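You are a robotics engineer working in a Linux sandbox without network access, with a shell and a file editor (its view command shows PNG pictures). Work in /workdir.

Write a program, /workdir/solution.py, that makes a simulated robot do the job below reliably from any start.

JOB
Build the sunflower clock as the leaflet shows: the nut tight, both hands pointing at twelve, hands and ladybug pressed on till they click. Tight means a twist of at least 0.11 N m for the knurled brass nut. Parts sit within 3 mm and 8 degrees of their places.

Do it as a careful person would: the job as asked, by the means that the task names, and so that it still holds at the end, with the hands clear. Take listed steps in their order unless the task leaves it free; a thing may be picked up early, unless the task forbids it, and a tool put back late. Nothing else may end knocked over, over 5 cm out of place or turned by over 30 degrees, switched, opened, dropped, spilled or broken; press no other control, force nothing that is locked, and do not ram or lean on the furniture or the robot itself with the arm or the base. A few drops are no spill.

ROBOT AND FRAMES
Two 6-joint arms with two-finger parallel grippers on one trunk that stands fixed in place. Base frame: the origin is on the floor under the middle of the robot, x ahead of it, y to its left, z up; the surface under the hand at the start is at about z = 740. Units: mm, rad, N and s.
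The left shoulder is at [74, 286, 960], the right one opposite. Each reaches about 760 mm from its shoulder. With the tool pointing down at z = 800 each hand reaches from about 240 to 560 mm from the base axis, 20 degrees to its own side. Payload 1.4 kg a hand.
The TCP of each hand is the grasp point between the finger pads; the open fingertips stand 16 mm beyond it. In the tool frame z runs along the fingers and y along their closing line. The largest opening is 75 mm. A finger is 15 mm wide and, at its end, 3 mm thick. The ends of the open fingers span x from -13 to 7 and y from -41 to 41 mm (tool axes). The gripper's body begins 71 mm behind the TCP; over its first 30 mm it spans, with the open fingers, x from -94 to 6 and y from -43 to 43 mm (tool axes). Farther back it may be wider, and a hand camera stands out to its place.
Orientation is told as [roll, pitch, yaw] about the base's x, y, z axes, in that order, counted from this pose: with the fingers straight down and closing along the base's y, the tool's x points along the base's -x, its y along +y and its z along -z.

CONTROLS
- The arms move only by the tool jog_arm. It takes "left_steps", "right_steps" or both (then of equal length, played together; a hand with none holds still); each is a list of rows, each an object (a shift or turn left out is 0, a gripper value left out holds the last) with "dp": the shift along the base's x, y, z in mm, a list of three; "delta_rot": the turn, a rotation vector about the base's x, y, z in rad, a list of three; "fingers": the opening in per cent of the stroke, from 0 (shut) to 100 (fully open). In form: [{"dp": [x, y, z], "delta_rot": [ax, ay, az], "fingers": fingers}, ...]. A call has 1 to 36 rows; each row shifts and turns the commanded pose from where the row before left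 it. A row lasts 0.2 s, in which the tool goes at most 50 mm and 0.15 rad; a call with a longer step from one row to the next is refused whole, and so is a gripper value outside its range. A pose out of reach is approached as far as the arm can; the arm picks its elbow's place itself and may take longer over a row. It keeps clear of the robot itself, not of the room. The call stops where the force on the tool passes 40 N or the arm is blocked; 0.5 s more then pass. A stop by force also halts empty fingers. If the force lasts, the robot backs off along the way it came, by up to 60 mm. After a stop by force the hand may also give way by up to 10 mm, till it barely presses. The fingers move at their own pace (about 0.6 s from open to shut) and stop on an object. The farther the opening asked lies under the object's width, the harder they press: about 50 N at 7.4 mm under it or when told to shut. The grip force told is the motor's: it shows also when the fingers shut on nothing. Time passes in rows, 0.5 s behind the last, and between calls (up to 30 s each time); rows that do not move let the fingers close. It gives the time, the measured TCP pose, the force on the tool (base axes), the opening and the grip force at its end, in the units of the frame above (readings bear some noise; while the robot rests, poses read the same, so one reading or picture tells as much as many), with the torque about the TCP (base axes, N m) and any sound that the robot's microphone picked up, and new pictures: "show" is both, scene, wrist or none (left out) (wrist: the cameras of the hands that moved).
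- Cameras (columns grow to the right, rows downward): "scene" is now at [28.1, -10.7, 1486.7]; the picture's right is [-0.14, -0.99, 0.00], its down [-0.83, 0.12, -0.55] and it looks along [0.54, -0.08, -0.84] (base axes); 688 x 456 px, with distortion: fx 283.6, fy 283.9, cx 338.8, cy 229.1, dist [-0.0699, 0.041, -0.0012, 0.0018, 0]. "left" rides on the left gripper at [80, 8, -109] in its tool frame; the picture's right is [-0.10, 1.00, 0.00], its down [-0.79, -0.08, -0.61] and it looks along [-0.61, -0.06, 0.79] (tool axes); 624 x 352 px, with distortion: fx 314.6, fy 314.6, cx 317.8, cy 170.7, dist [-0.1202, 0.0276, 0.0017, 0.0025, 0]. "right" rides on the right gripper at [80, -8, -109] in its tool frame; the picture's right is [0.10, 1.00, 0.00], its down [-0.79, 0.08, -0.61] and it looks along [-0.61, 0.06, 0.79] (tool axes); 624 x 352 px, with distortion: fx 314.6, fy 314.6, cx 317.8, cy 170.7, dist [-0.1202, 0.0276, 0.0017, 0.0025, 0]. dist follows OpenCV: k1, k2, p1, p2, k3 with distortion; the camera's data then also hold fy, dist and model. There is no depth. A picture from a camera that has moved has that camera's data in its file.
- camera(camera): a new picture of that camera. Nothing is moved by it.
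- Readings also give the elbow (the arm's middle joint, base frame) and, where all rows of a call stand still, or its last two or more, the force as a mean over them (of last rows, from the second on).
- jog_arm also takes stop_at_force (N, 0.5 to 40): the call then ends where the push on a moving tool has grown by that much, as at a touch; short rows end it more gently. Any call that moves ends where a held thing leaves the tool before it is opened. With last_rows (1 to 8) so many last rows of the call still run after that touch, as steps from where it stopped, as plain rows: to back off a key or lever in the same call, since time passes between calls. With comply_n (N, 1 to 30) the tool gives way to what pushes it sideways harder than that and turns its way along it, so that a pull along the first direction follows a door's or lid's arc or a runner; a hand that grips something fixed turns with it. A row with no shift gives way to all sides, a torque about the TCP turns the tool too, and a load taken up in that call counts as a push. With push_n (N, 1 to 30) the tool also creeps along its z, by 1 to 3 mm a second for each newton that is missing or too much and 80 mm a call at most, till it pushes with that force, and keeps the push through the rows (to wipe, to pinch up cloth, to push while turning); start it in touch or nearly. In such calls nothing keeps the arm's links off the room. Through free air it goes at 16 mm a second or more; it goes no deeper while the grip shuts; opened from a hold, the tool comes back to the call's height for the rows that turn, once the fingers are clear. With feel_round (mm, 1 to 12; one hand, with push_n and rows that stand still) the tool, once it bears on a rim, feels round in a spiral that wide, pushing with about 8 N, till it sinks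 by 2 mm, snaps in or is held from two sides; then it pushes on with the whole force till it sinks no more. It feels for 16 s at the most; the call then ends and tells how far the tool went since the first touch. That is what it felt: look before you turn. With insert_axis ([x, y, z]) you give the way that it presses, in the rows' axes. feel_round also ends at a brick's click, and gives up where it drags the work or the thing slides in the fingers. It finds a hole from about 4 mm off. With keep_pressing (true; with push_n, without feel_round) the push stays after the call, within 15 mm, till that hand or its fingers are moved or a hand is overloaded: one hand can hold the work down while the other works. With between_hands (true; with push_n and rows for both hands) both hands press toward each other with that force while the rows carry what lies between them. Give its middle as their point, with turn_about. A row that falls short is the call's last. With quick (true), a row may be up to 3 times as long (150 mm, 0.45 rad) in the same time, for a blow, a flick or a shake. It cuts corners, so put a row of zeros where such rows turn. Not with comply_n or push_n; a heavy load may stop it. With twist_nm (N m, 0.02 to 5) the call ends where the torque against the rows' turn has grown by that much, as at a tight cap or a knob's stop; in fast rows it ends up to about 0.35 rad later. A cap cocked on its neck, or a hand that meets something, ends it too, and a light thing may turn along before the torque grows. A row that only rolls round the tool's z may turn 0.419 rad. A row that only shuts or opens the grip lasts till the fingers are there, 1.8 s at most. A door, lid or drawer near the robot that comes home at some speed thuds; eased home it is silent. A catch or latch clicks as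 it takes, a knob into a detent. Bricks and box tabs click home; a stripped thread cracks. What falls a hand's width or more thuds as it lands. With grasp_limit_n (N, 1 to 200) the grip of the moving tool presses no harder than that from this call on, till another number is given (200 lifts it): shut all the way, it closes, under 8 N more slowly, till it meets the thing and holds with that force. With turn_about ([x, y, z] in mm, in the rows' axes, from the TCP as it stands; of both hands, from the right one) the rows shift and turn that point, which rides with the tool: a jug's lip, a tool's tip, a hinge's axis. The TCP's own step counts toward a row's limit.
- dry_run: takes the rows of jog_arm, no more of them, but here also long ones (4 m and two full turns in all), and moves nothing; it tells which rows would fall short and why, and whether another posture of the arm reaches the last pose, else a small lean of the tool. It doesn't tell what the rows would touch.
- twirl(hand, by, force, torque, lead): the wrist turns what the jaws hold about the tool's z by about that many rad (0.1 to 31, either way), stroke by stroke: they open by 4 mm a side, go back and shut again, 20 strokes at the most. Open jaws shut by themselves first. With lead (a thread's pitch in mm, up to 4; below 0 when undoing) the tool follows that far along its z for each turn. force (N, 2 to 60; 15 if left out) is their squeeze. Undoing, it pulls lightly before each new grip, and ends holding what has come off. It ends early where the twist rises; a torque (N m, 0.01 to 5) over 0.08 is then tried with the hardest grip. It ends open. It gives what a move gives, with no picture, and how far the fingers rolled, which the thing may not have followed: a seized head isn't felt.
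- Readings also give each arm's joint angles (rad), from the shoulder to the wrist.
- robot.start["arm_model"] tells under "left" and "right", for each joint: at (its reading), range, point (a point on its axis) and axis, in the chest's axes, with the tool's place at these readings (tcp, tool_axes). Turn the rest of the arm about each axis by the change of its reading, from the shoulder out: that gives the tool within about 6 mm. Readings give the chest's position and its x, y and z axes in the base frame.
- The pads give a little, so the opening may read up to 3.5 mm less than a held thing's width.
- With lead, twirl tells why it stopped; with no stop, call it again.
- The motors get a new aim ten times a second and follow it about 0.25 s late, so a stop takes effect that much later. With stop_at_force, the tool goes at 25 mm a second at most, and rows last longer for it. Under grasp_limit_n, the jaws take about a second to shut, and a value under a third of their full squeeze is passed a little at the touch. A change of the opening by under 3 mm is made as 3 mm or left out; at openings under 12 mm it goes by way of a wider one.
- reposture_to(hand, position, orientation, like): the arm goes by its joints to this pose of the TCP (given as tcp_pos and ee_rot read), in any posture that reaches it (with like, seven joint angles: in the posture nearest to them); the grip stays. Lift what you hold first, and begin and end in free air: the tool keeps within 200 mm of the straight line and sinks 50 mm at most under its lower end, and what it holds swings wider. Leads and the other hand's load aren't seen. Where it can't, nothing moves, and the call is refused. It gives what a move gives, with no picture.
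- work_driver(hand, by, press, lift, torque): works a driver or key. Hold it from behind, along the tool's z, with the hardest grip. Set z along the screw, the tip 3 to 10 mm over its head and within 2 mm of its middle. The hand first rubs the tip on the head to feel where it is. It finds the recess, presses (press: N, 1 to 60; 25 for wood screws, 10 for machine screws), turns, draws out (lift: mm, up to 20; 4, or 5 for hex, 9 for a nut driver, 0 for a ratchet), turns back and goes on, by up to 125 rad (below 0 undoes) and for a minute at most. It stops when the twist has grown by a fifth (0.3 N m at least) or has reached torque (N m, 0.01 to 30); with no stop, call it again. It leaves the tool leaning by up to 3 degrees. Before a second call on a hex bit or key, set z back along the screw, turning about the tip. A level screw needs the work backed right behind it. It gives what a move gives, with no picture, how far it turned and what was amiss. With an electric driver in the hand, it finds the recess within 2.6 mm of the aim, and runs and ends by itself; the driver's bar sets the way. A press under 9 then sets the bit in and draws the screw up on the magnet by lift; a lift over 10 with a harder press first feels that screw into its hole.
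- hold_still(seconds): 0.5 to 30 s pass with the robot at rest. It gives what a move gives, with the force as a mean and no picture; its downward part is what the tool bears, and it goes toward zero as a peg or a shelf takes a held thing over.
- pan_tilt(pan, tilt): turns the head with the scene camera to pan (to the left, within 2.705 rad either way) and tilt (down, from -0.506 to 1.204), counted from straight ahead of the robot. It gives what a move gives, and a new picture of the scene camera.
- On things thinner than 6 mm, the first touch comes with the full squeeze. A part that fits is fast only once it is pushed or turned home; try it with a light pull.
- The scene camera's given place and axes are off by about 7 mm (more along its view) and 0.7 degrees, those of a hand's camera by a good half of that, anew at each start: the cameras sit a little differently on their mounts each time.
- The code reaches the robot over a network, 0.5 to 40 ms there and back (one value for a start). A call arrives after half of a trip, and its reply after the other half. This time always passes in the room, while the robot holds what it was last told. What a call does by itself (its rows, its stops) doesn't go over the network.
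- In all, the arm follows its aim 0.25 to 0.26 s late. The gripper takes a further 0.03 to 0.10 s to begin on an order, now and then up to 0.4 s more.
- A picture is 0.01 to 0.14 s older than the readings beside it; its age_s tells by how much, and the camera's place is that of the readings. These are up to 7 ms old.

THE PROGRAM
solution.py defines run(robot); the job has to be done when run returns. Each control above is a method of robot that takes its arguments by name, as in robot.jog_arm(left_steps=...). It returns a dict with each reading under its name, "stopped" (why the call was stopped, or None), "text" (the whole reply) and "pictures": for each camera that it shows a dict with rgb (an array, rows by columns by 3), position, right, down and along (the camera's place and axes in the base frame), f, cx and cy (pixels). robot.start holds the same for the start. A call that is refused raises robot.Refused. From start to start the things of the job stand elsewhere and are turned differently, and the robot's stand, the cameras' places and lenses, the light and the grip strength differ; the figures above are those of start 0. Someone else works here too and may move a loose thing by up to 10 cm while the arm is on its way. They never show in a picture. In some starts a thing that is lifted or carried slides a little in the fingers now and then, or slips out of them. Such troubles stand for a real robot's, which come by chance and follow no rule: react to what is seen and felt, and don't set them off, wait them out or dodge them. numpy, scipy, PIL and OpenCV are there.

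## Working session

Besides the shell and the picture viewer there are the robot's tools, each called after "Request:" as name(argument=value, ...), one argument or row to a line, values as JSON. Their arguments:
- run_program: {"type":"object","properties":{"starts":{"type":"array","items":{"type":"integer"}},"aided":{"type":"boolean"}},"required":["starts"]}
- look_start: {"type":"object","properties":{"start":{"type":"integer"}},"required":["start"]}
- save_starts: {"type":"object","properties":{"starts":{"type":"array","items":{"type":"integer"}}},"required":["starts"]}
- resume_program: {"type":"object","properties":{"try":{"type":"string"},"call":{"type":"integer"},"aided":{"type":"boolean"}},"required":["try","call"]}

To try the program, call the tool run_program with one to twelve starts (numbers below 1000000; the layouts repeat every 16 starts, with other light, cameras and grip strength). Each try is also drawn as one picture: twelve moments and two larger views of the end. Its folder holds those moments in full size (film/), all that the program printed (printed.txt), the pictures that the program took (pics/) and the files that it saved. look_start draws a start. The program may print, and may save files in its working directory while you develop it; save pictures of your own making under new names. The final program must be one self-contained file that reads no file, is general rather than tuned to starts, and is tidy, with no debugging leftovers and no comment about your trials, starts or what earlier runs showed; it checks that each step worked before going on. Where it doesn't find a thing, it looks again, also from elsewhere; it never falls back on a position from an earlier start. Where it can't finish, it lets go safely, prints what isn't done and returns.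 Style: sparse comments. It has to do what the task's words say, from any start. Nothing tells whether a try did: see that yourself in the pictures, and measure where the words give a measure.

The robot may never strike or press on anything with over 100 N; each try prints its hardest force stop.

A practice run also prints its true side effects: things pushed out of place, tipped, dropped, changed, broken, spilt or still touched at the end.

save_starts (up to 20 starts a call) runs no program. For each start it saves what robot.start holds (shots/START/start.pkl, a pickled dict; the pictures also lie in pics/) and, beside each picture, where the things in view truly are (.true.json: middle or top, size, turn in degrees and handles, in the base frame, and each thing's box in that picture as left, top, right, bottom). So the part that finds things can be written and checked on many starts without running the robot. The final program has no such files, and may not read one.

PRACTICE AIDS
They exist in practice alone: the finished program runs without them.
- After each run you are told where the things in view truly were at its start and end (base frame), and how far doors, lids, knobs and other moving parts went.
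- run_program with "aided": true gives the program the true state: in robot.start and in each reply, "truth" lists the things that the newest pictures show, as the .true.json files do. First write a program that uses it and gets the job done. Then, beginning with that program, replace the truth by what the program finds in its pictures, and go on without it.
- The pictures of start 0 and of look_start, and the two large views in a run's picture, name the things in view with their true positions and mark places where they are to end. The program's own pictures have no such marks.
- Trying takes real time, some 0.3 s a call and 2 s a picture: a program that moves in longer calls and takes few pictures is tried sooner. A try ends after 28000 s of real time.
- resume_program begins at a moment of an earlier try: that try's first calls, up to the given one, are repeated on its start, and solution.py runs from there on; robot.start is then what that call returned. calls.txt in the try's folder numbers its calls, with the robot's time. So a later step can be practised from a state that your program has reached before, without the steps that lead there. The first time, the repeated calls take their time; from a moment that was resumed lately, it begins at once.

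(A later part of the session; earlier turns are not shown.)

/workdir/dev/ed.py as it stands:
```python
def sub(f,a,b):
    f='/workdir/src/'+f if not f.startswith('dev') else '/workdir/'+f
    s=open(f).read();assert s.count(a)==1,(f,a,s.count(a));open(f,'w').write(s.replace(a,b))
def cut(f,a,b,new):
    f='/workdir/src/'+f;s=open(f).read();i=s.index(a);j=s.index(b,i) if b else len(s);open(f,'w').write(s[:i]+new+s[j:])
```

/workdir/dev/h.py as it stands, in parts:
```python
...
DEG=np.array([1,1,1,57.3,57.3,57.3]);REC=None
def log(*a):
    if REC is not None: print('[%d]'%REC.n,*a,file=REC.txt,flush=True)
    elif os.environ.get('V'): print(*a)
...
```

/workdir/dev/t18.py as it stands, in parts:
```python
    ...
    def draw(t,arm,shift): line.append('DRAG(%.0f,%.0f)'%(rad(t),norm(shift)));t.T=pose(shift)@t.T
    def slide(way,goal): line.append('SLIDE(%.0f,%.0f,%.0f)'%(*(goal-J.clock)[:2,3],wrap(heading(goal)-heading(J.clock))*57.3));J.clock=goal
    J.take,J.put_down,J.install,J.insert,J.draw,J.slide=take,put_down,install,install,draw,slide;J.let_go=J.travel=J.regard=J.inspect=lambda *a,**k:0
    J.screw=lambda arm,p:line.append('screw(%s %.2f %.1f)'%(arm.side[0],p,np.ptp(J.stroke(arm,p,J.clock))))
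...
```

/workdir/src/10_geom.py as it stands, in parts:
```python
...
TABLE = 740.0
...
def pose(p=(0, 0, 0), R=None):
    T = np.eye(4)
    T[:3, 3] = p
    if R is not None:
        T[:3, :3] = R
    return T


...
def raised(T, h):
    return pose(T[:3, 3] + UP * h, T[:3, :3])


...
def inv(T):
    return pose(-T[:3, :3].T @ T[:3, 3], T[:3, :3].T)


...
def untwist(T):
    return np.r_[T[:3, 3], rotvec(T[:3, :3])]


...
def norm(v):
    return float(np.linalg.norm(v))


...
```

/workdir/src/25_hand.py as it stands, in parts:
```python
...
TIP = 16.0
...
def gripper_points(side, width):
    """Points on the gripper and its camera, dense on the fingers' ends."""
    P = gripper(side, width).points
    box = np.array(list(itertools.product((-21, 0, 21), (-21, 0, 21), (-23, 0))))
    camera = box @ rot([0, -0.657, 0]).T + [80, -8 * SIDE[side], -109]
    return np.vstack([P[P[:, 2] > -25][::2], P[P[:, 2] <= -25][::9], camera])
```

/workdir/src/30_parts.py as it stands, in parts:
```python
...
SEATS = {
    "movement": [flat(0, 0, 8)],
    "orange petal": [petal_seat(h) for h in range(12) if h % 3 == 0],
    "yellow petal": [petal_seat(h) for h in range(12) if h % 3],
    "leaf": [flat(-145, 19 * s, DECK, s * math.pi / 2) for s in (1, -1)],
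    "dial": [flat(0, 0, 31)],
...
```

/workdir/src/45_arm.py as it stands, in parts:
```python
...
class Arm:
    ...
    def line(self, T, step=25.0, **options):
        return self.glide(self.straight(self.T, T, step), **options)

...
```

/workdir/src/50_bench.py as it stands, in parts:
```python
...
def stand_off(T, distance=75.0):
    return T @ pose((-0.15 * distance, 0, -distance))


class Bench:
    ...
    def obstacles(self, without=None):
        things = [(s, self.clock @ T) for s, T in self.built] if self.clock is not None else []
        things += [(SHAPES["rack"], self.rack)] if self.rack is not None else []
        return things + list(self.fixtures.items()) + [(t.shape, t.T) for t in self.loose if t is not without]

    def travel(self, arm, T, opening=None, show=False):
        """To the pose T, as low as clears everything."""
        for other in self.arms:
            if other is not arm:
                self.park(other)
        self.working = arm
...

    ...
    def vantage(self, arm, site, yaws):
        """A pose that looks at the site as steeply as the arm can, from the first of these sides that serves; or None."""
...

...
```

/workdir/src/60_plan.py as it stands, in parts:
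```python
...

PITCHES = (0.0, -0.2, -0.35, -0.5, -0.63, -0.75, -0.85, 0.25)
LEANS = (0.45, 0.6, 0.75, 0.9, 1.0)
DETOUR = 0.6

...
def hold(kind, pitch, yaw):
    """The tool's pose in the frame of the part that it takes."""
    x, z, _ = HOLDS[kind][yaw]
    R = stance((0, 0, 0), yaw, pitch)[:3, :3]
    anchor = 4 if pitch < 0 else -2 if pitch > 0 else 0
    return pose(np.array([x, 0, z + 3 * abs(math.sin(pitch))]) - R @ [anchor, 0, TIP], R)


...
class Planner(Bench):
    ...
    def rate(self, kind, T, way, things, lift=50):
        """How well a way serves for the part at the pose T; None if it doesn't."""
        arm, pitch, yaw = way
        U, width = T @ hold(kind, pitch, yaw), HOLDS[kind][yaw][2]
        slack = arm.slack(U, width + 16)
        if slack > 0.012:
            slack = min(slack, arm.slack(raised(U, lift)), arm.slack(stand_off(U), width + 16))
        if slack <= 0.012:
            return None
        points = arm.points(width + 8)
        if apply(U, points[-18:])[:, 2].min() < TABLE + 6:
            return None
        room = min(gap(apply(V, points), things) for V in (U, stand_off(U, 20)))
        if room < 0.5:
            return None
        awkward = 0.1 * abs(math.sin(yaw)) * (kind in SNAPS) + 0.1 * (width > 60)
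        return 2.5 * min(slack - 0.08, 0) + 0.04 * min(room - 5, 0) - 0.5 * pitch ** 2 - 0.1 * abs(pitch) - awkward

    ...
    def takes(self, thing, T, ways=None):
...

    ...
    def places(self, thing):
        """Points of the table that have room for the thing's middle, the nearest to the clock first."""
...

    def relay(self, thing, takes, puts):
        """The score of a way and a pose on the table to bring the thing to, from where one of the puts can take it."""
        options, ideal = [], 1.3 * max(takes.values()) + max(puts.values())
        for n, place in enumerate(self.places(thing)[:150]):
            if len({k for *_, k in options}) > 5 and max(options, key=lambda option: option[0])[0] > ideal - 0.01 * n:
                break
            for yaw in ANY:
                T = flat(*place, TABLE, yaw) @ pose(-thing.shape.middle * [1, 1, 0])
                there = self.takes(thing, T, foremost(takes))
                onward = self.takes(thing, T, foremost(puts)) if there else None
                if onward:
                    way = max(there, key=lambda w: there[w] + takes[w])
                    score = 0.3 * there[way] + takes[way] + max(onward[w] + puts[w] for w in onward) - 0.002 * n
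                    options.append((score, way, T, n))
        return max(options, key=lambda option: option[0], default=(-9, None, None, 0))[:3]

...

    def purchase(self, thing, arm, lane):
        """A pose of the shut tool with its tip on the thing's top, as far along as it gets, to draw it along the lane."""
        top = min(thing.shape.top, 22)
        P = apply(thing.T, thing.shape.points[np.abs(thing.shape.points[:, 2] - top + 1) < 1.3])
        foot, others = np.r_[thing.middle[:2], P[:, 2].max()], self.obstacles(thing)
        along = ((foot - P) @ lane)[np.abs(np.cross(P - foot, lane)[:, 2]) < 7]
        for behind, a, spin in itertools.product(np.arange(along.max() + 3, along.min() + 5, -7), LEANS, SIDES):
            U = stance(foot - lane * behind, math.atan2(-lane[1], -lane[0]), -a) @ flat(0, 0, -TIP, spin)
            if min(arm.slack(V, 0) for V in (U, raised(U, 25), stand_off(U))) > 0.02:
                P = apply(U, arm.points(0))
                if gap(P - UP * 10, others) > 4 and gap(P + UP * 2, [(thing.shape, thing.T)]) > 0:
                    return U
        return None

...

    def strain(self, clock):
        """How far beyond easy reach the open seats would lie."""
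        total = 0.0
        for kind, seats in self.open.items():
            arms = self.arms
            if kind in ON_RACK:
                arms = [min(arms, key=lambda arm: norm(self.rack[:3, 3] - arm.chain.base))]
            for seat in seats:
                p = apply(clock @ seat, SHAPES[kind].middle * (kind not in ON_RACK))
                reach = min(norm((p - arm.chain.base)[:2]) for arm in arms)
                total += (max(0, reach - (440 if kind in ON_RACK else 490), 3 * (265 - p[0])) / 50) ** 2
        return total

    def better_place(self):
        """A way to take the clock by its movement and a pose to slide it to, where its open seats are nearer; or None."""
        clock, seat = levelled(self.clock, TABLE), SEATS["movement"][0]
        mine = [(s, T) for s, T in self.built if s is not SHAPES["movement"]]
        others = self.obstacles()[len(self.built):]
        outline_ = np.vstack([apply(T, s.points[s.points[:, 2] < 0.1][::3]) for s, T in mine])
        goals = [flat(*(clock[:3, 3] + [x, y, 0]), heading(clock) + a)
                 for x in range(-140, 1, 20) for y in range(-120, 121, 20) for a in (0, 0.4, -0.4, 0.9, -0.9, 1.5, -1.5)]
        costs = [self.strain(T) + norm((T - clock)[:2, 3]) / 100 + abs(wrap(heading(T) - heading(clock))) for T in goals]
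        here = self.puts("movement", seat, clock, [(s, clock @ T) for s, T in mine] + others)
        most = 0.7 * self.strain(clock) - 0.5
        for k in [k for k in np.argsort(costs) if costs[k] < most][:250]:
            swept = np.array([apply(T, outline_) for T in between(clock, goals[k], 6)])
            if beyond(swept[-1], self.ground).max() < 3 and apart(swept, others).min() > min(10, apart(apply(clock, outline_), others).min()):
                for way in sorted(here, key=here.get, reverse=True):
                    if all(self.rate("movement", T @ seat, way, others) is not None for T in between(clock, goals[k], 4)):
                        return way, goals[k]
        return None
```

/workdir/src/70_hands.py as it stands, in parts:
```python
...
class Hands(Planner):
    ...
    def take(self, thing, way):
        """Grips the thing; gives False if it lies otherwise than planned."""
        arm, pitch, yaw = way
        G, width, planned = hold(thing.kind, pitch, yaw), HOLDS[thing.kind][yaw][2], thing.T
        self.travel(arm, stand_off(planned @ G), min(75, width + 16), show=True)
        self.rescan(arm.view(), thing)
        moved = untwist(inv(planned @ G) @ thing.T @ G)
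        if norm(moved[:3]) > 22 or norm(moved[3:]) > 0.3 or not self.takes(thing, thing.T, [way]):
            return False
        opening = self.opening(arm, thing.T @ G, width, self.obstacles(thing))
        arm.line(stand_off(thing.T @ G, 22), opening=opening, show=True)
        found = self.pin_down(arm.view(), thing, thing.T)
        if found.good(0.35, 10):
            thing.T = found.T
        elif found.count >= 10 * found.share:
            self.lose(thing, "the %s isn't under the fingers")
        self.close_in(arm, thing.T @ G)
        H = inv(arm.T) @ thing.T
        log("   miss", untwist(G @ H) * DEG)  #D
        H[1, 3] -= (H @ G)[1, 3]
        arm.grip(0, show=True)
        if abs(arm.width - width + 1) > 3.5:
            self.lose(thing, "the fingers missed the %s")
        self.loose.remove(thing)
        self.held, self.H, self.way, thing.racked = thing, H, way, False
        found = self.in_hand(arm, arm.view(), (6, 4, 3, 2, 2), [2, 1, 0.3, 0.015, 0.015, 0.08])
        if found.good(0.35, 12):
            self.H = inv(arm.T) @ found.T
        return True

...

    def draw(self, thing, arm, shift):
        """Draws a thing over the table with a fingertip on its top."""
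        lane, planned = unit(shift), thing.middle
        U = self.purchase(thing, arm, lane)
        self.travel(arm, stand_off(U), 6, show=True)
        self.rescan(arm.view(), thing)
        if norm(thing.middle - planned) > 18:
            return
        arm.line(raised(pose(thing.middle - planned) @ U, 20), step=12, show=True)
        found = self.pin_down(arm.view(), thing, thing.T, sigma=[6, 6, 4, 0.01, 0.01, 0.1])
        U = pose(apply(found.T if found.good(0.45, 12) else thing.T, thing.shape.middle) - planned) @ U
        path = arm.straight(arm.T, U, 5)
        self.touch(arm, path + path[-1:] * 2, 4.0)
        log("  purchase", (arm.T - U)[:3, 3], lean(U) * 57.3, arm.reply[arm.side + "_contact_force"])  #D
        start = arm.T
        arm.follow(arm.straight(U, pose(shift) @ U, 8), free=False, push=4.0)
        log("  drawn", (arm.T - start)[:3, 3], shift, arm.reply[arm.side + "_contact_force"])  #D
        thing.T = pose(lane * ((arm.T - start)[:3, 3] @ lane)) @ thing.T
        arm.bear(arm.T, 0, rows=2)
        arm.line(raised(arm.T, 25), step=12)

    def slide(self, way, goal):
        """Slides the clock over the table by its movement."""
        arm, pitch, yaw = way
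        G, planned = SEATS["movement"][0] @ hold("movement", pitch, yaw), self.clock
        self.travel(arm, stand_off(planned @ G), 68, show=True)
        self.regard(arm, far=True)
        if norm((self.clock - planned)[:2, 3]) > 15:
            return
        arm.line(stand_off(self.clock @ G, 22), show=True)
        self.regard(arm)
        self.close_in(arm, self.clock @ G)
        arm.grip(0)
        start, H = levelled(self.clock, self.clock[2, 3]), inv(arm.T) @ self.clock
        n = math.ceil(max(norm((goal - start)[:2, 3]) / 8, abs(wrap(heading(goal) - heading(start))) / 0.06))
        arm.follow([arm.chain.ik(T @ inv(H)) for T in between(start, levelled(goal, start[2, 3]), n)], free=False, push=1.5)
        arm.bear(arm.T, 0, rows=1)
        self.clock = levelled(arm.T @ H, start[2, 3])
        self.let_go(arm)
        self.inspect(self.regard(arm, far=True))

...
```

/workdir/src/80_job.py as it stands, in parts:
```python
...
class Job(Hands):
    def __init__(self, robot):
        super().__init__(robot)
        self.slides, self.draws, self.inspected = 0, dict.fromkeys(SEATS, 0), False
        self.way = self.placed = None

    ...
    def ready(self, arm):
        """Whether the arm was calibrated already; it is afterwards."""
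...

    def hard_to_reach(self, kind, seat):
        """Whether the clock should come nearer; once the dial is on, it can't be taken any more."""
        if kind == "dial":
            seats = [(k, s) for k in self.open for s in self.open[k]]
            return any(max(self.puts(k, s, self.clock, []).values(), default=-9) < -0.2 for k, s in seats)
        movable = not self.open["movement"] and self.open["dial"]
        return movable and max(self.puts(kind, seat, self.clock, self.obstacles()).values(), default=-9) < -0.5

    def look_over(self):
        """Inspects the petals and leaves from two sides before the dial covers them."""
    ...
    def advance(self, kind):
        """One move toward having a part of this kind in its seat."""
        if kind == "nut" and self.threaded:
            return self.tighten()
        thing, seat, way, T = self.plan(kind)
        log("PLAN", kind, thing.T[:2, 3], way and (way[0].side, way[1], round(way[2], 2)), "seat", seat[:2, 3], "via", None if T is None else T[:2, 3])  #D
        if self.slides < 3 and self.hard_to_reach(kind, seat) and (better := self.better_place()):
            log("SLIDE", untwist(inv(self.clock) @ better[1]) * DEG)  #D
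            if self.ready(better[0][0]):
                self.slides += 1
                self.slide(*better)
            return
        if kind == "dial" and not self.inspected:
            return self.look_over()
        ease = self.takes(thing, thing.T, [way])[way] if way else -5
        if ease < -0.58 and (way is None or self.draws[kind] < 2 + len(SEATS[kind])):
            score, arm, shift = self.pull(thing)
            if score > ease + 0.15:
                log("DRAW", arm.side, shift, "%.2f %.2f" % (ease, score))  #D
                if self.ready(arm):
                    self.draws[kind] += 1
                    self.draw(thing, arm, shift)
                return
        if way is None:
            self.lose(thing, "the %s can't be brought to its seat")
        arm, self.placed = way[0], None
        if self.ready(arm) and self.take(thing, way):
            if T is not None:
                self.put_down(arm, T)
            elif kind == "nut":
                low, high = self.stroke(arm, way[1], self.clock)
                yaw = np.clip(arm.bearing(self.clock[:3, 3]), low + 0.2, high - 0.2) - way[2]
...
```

```bash
cd /workdir && cp -r src dev/src_rub && cat > /tmp/e.py <<'E'
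exec(open('/workdir/dev/ed.py').read())
sub('25_hand.py',"itertools.product((-21, 0, 21), (-21, 0, 21), (-23, 0))","itertools.product((-21, 0, 8), (-21, 0, 21), (-23, 0))")
f='60_plan.py'
sub(f,"""PITCHES = (0.0, -0.2, -0.35, -0.5, -0.63, -0.75, -0.85, 0.25)
LEANS = (0.45, 0.6, 0.75, 0.9, 1.0)
""","""PITCHES = (0.0, -0.2, -0.35, -0.5, -0.63, -0.75, -0.85, -0.92, -0.98, 0.25)
""")
sub(f,"    return pose(np.array([x, 0, z + 3 * abs(math.sin(pitch))]) - R @ [anchor, 0, TIP], R)",
"""    z += 3 * abs(math.sin(pitch)) + max(0.0, 40 * (-pitch - 0.92)) * (z < 5)
    return pose(np.array([x, 0, z]) - R @ [anchor, 0, TIP], R)""")
sub(f,"[:, 2].min() < TABLE + 6:","[:, 2].min() < TABLE + 2.5:")
cut(f,"    def purchase(self","    def strain(self","")
cut(f,"    def better_place(self","        clock, seat = levelled",'''    def shut_out(self, thing, by):
        """The ways to take a thing that there would be without these obstacles."""
        rest = [(s, T) for s, T in self.obstacles(thing) if not any(s is other and np.array_equal(T, U) for other, U in by)]
        return [way for way in self.ways(thing.kind) if self.rate(thing.kind, thing.T, way, rest) is not None]

    def frees(self, thing, ways, things):
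        return any(self.rate(thing.kind, thing.T, way, things) is not None for way in ways)

    def better_place(self, blocked=None):
        """A way to take the clock by its movement and a pose to slide it to; or None.

        There its open seats are nearer, or it is out of the way to the blocked thing."""
        ways = self.shut_out(blocked, self.obstacles()[:len(self.built)]) if blocked else None
''')
sub(f,'''        most = 0.7 * self.strain(clock) - 0.5
        for k in [k for k in np.argsort(costs) if costs[k] < most][:250]:
''','''        most = self.strain(clock) + 4 if ways else 0.7 * self.strain(clock) - 0.5
        for k in [k for k in np.argsort(costs) if costs[k] < most][:400]:
            if ways and not self.frees(blocked, ways, [(s, goals[k] @ T) for s, T in self.built]):
                continue
''')
f='70_hands.py'
cut(f,"    def draw(self","    def slide(self","")
sub(f,'''        self.travel(arm, stand_off(planned @ G), min(75, width + 16), show=True)
''','''        lookout = self.vantage(arm, thing.middle, [0]) if pitch < -0.6 else None
        self.travel(arm, stand_off(planned @ G) if lookout is None else lookout, min(75, width + 16), show=True)
''')
sub(f,'''        arm.line(stand_off(thing.T @ G, 22), opening=opening, show=True)
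''','''        if lookout is not None:
            self.travel(arm, raised(stand_off(thing.T @ G, 22), 25))
        arm.line(stand_off(thing.T @ G, 22), step=25 if lookout is None else 8, opening=opening, show=True)
''')
f='80_job.py'
cut(f,"        if self.slides < 3 and","        if way is None:",'''        blocked = None if self.takes(thing, thing.T) else thing
        movable = self.slides < 4 and not self.open["movement"] and self.open["dial"]
        if movable and (blocked or self.hard_to_reach(kind, seat)) and (better := self.better_place(blocked)):
            log("SLIDE", untwist(inv(self.clock) @ better[1]) * DEG)  #D
            if self.ready(better[0][0]):
                self.slides += 1
                self.slide(*better)
            return
        if kind == "dial" and not self.inspected:
            return self.look_over()
        if blocked and (aside := self.clearing(thing)):
            log("ASIDE", aside[0].kind)  #D
            thing, way, T = aside
''')
sub(f,'''        movable = not self.open["movement"] and self.open["dial"]
        return movable and max(''','''        return max(''')
sub(f,"self.slides, self.draws, self.inspected = 0, dict.fromkeys(SEATS, 0), False","self.slides, self.inspected = 0, False")
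f='60_plan.py'
sub(f,'''    def better_place(self, blocked''','''    def clearing(self, blocked):
        """A loose thing that is in the way to the blocked one, a way to take it and a pose to bring it to; or None."""
        near = [t for t in self.loose if t is not blocked and not t.racked and norm(t.middle - blocked.middle) < 200]
        ways = self.shut_out(blocked, [(t.shape, t.T) for t in near])
        if ways:
            way = min(ways, key=lambda way: sum(not self.frees(blocked, [way], [(t.shape, t.T)]) for t in near))
            for thing in near:
                if not self.frees(blocked, [way], [(thing.shape, thing.T)]) and (takes := self.takes(thing, thing.T)):
                    _, carry, T = self.relay(thing, takes, takes, blocked.middle)
                    if carry:
                        return thing, carry, T
        return None

    def better_place(self, blocked''')
sub(f,'''    def relay(self, thing, takes, puts):''','''    def relay(self, thing, takes, puts, shunned=None):''')
sub(f,'''        for n, place in enumerate(self.places(thing)[:150]):
''','''        for n, place in enumerate([p for p in self.places(thing) if shunned is None or norm(p - shunned[:2]) > 230][:150]):
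''')
E
python /tmp/e.py; sed -i 's/J.draw,J.slide=take,put_down,install,install,draw,slide/J.slide=take,put_down,install,install,slide/; s/line.append((way\[0\].side\[0\].upper() if up else way\[0\].side\[0\])+(.%.0f.%(-10\*way\[1\])/line.append((way[0].side[0].upper() if up else way[0].side[0])+("%.0f"%(-100*way[1])/' dev/t18.py; (python dev/t18.py 0 1 2 3 4 5 6 7 8 > /tmp/o1 & python dev/t18.py 9 10 11 12 13 14 15 > /tmp/o2; wait; cat /tmp/o1 /tmp/o2)
```

```text
0 r=412 h=0: | R | R R20 l l R R | R R20 R20 R20 R35 L35 l20 R20 l63 R20 | R - | R-25 | R screw(r 0.00 4.2) | R | R | - 9s
1 r=383 h=0: | R20 | R R20 R20 r63 R | R R R20 R-25 r63 R L35 L35 l R | R - | R-25 | R screw(r 0.00 4.2) | R | R | r20 R 10s
2 r=447 h=0: | R | R20 L20 L20 l50 R | R R R35 L20 L L35 l R20 r63 R | R - | R35 | R screw(r 0.00 4.2) | R | R | - 11s
3 r=404 h=1: | R | R R20 R35 l35 R | R20 R20 R-25 L35 L-25 l R r75 R20 l63 R20 | R - | R-25 | R screw(r 0.00 4.2) | R | R | r R 11s
4 r=445 h=2: | R | R R35 L L | L L L L L L-25 L50 - | R R | R | R screw(r 0.00 4.2) | R | R | R35 5s
5 r=478 h=1: | R | R L L R50 | L L L L L-25 L-25 l20 R L63 | R - | R | R20 screw(r -0.20 4.0) | R | R | r63 L 9s
6 r=480 h=-9: | r35 R20 | R35 L L20 l75 R | R35 L20 L20 L-25 SLIDE(-60,-20,-52) r63 R r75 R l63 R35 l75 R35 | R - | r50 R | R screw(r 0.00 4.2) | R | R | - 15s
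7 r=464 h=-17: | R | R20 L-25 l l R35 R35 | L20 L35 l R r75 R20 l-25 R20 l35 R l75 R35 l85 R35 | R - | R35 | R screw(r 0.00 4.2) | R | R | - 13s
8 r=523 h=0: | R | l R L35 l63 R SLIDE(-60,-80,-52) r98 R | L35 L35 l R r75 R20 l R l R l50 R20 l R35 | R - | r63 R-25 | R screw(r 0.00 4.2) | R | R | r50 R 18s
9 r=512 h=163: | R20 | SLIDE(-100,-60,-23) R L20 l20 R l R20 | L20 L20 L-25 l35 R l50 R l85 R l92 R20 - | R R20 | r75 R | R screw(r 0.00 4.2) | R | R | r63 R20 12s
10 r=492 h=0: | r75 R | R L35 L35 SLIDE(-60,-60,23) r75 R20 | R-25 L20 L35 L35 l R l R l20 R l63 R20 | R - | r63 R | R screw(r 0.00 4.2) | R | R | r50 R 13s
11 r=538 h=0: | R-25 | R SLIDE(-100,-80,-52) R50 l35 R l63 R | R20 R-25 L35 L35 l l35 R R20 l50 R l92 R20 | R35 - | r50 R-25 | R screw(r 0.00 4.2) | R | R | r75 R 17s
12 r=536 h=85: | R35 | R L L20 SLIDE(-100,-80,0) l50 R20 | R R20 L L L L-25 l R L35 | R - | R-25 | R screw(r 0.00 4.2) | R | R | - 11s
13 r=458 h=-1: | R | l R l35 R L50 l R35 | R20 L35 L35 l R r63 R35 l20 R35 l63 R L50 | R - | r-25 R | R screw(r 0.00 4.2) | R | R20 | R 16s
14 r=474 h=0: | R | R R R35 l63 R35 | R R L35 L35 l50 R r63 R35 l l R35 R35 | R - | r50 R | R screw(r -0.20 4.0) | R20 | R20 | - 12s
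15 r=516 h=1: | R50 | R l20 R l63 R-25 SLIDE(-80,0,-52) l92 R-25 | R R50 L35 L35 l R r75 R20 l R l R20 | R - | r98 R | R screw(r 0.00 4.2) | R | R | R 13s
```

```bash
cd /workdir && ls && ls dev src && cat build.sh && cat dev/h.py && wc -l src/*.py && ls runs 2>/dev/null | tail -8
```

```text
build.sh
dev
old
pics
runs
shots
solution.py
src
start0
view
dev:
__pycache__
back.pkl
cal4.pkl
calls.pkl
calls.py
crop.py
dialT.pkl
e1.py
e2.py
e3.py
ed.py
h.py
hand.pkl
j.py
j2.py
j3.py
j4.py
j5.py
ld.py
lead.pkl
lg.sh
lib0.py
limit.txt
mont.py
off.py
pk.py
rec.py
resume.txt
sh.py
sheet.py
src_rub
sweep.pkl
t1.py
t10.py
t11.py
t12.py
t13.py
t14.py
t15.py
t16.py
t17.py
t18.py
t19.py
t2.py
t20.py
t21.py
t22.py
t23.py
t24.py
t25.py
t26.py
t27.py
t28.py
t29.py
t3.py
t30.py
t31.py
t32.py
t33.py
t34.py
t35.py
t36.py
t4.py
t5.py
t6.py
t7.py
t8.py
t9.py
tr.py
v.py
x.py
x2.py
z.py

src:
10_geom.py
20_vision.py
25_hand.py
30_parts.py
35_find.py
40_kin.py
45_arm.py
50_bench.py
60_plan.py
70_hands.py
80_job.py
#!/bin/sh
# usage: build.sh [dev file to append]; without one, the final program
cd /workdir
if [ -n "$1" ]; then cat src/[0-9]*.py $1 > solution.py; else cat src/[0-9]*.py | grep -v '#D$' > solution.py; fi


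import sys,time,pickle,os;sys.path.insert(0,'/workdir/dev');import rec
np.set_printoptions(precision=1,suppress=True,linewidth=200)
DEG=np.array([1,1,1,57.3,57.3,57.3]);REC=None
def log(*a):
    if REC is not None: print('[%d]'%REC.n,*a,file=REC.txt,flush=True)
    elif os.environ.get('V'): print(*a)
def truth(reply):
    out=[]
    for t in reply.get('truth',[]):
        n=t['name'];c=t['centre'];y=math.radians(t['yaw'])
        k=[k for k in ('back','movement','orange petal','yellow petal','leaf','dial') if k in n][0]
        if k=='back': T=flat(c[0],c[1],740,y+math.pi/2)@flat(48.5,0,0)
        elif k in('movement','dial'): T=flat(c[0],c[1],740+24*(k=='dial'),y+math.pi/2)
        else: T=flat(c[0],c[1],740,y)@flat(-24 if k=='leaf' else -21.5,0,0)
        out.append((k,T))
    return out
NAMED={**SHAPES,'nuttop':NUT_TOP,'stand':STAND,'leaflet':LEAFLET}
class Pk(pickle.Pickler):
    def persistent_id(s,o):
        if isinstance(o,Shape): return ('shape',[k for k,v in NAMED.items() if v is o][0])
        if isinstance(o,rec.Rec): return ('robot',)
        if isinstance(o,type) and o.__name__ in('Job','Hands','Planner','Arm','Chain','Thing'): return ('class',o.__name__)
        if isinstance(o,dict) and 'pictures' in o: return ('reply',)
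class Un(pickle.Unpickler):
    def persistent_load(s,p): return NAMED[p[1]] if p[0]=='shape' else REC if p[0]=='robot' else globals()[p[1]] if p[0]=='class' else None
class Halt(Exception): pass
LIMIT=int(open('/workdir/dev/limit.txt').read()) if os.path.exists('/workdir/dev/limit.txt') else 99999
def snapshot(job):
    if REC is None: return
    if REC.n>LIMIT: raise Halt()
    import io;b=io.BytesIO();Pk(b).dump(job);REC.note('job',b.getvalue())
def upgrade(a):
    if hasattr(a,'centre'):
        a.aim=a.chain.fk(a.chain.ik(a.aim)-a.centre);a.wear=np.ones(6);del a.centre,a.friction
def restore(folder,n):
    import io;return Un(io.BytesIO([o for k,t,name,kw,o in rec.load(folder) if name=='note' and k==n][-1])).load()
if 'run' in globals():
  _run=run
  def run(robot):
    global REC
    REC=rec.Rec(robot);REC.txt=open('log.txt','w');t0=time.time()
    try:
        if os.path.exists('/workdir/dev/resume.txt') and robot.start['t']>0:
            folder,n=open('/workdir/dev/resume.txt').read().split();job=restore(folder,int(n));REC.n=int(n);job.__dict__.setdefault('inspected',False)
            for a in job.arms:
                a.reply=robot.start
                upgrade(a)
            try: job.work()
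            except Trouble as e: print('Not done',e)
            job.stand_down()
        else: _run(REC)
    except Halt: print('halted')
    finally: print('real %.0f s, %d calls'%(time.time()-t0,REC.n))
  112 src/10_geom.py
  294 src/20_vision.py
   32 src/25_hand.py
  140 src/30_parts.py
  127 src/35_find.py
   63 src/40_kin.py
  191 src/45_arm.py
  270 src/50_bench.py
  194 src/60_plan.py
  367 src/70_hands.py
  212 src/80_job.py
 2002 total
030_start42
031_start24
031_start31
032_start24
033_start24
034_start24
035_start24
036_start24
```

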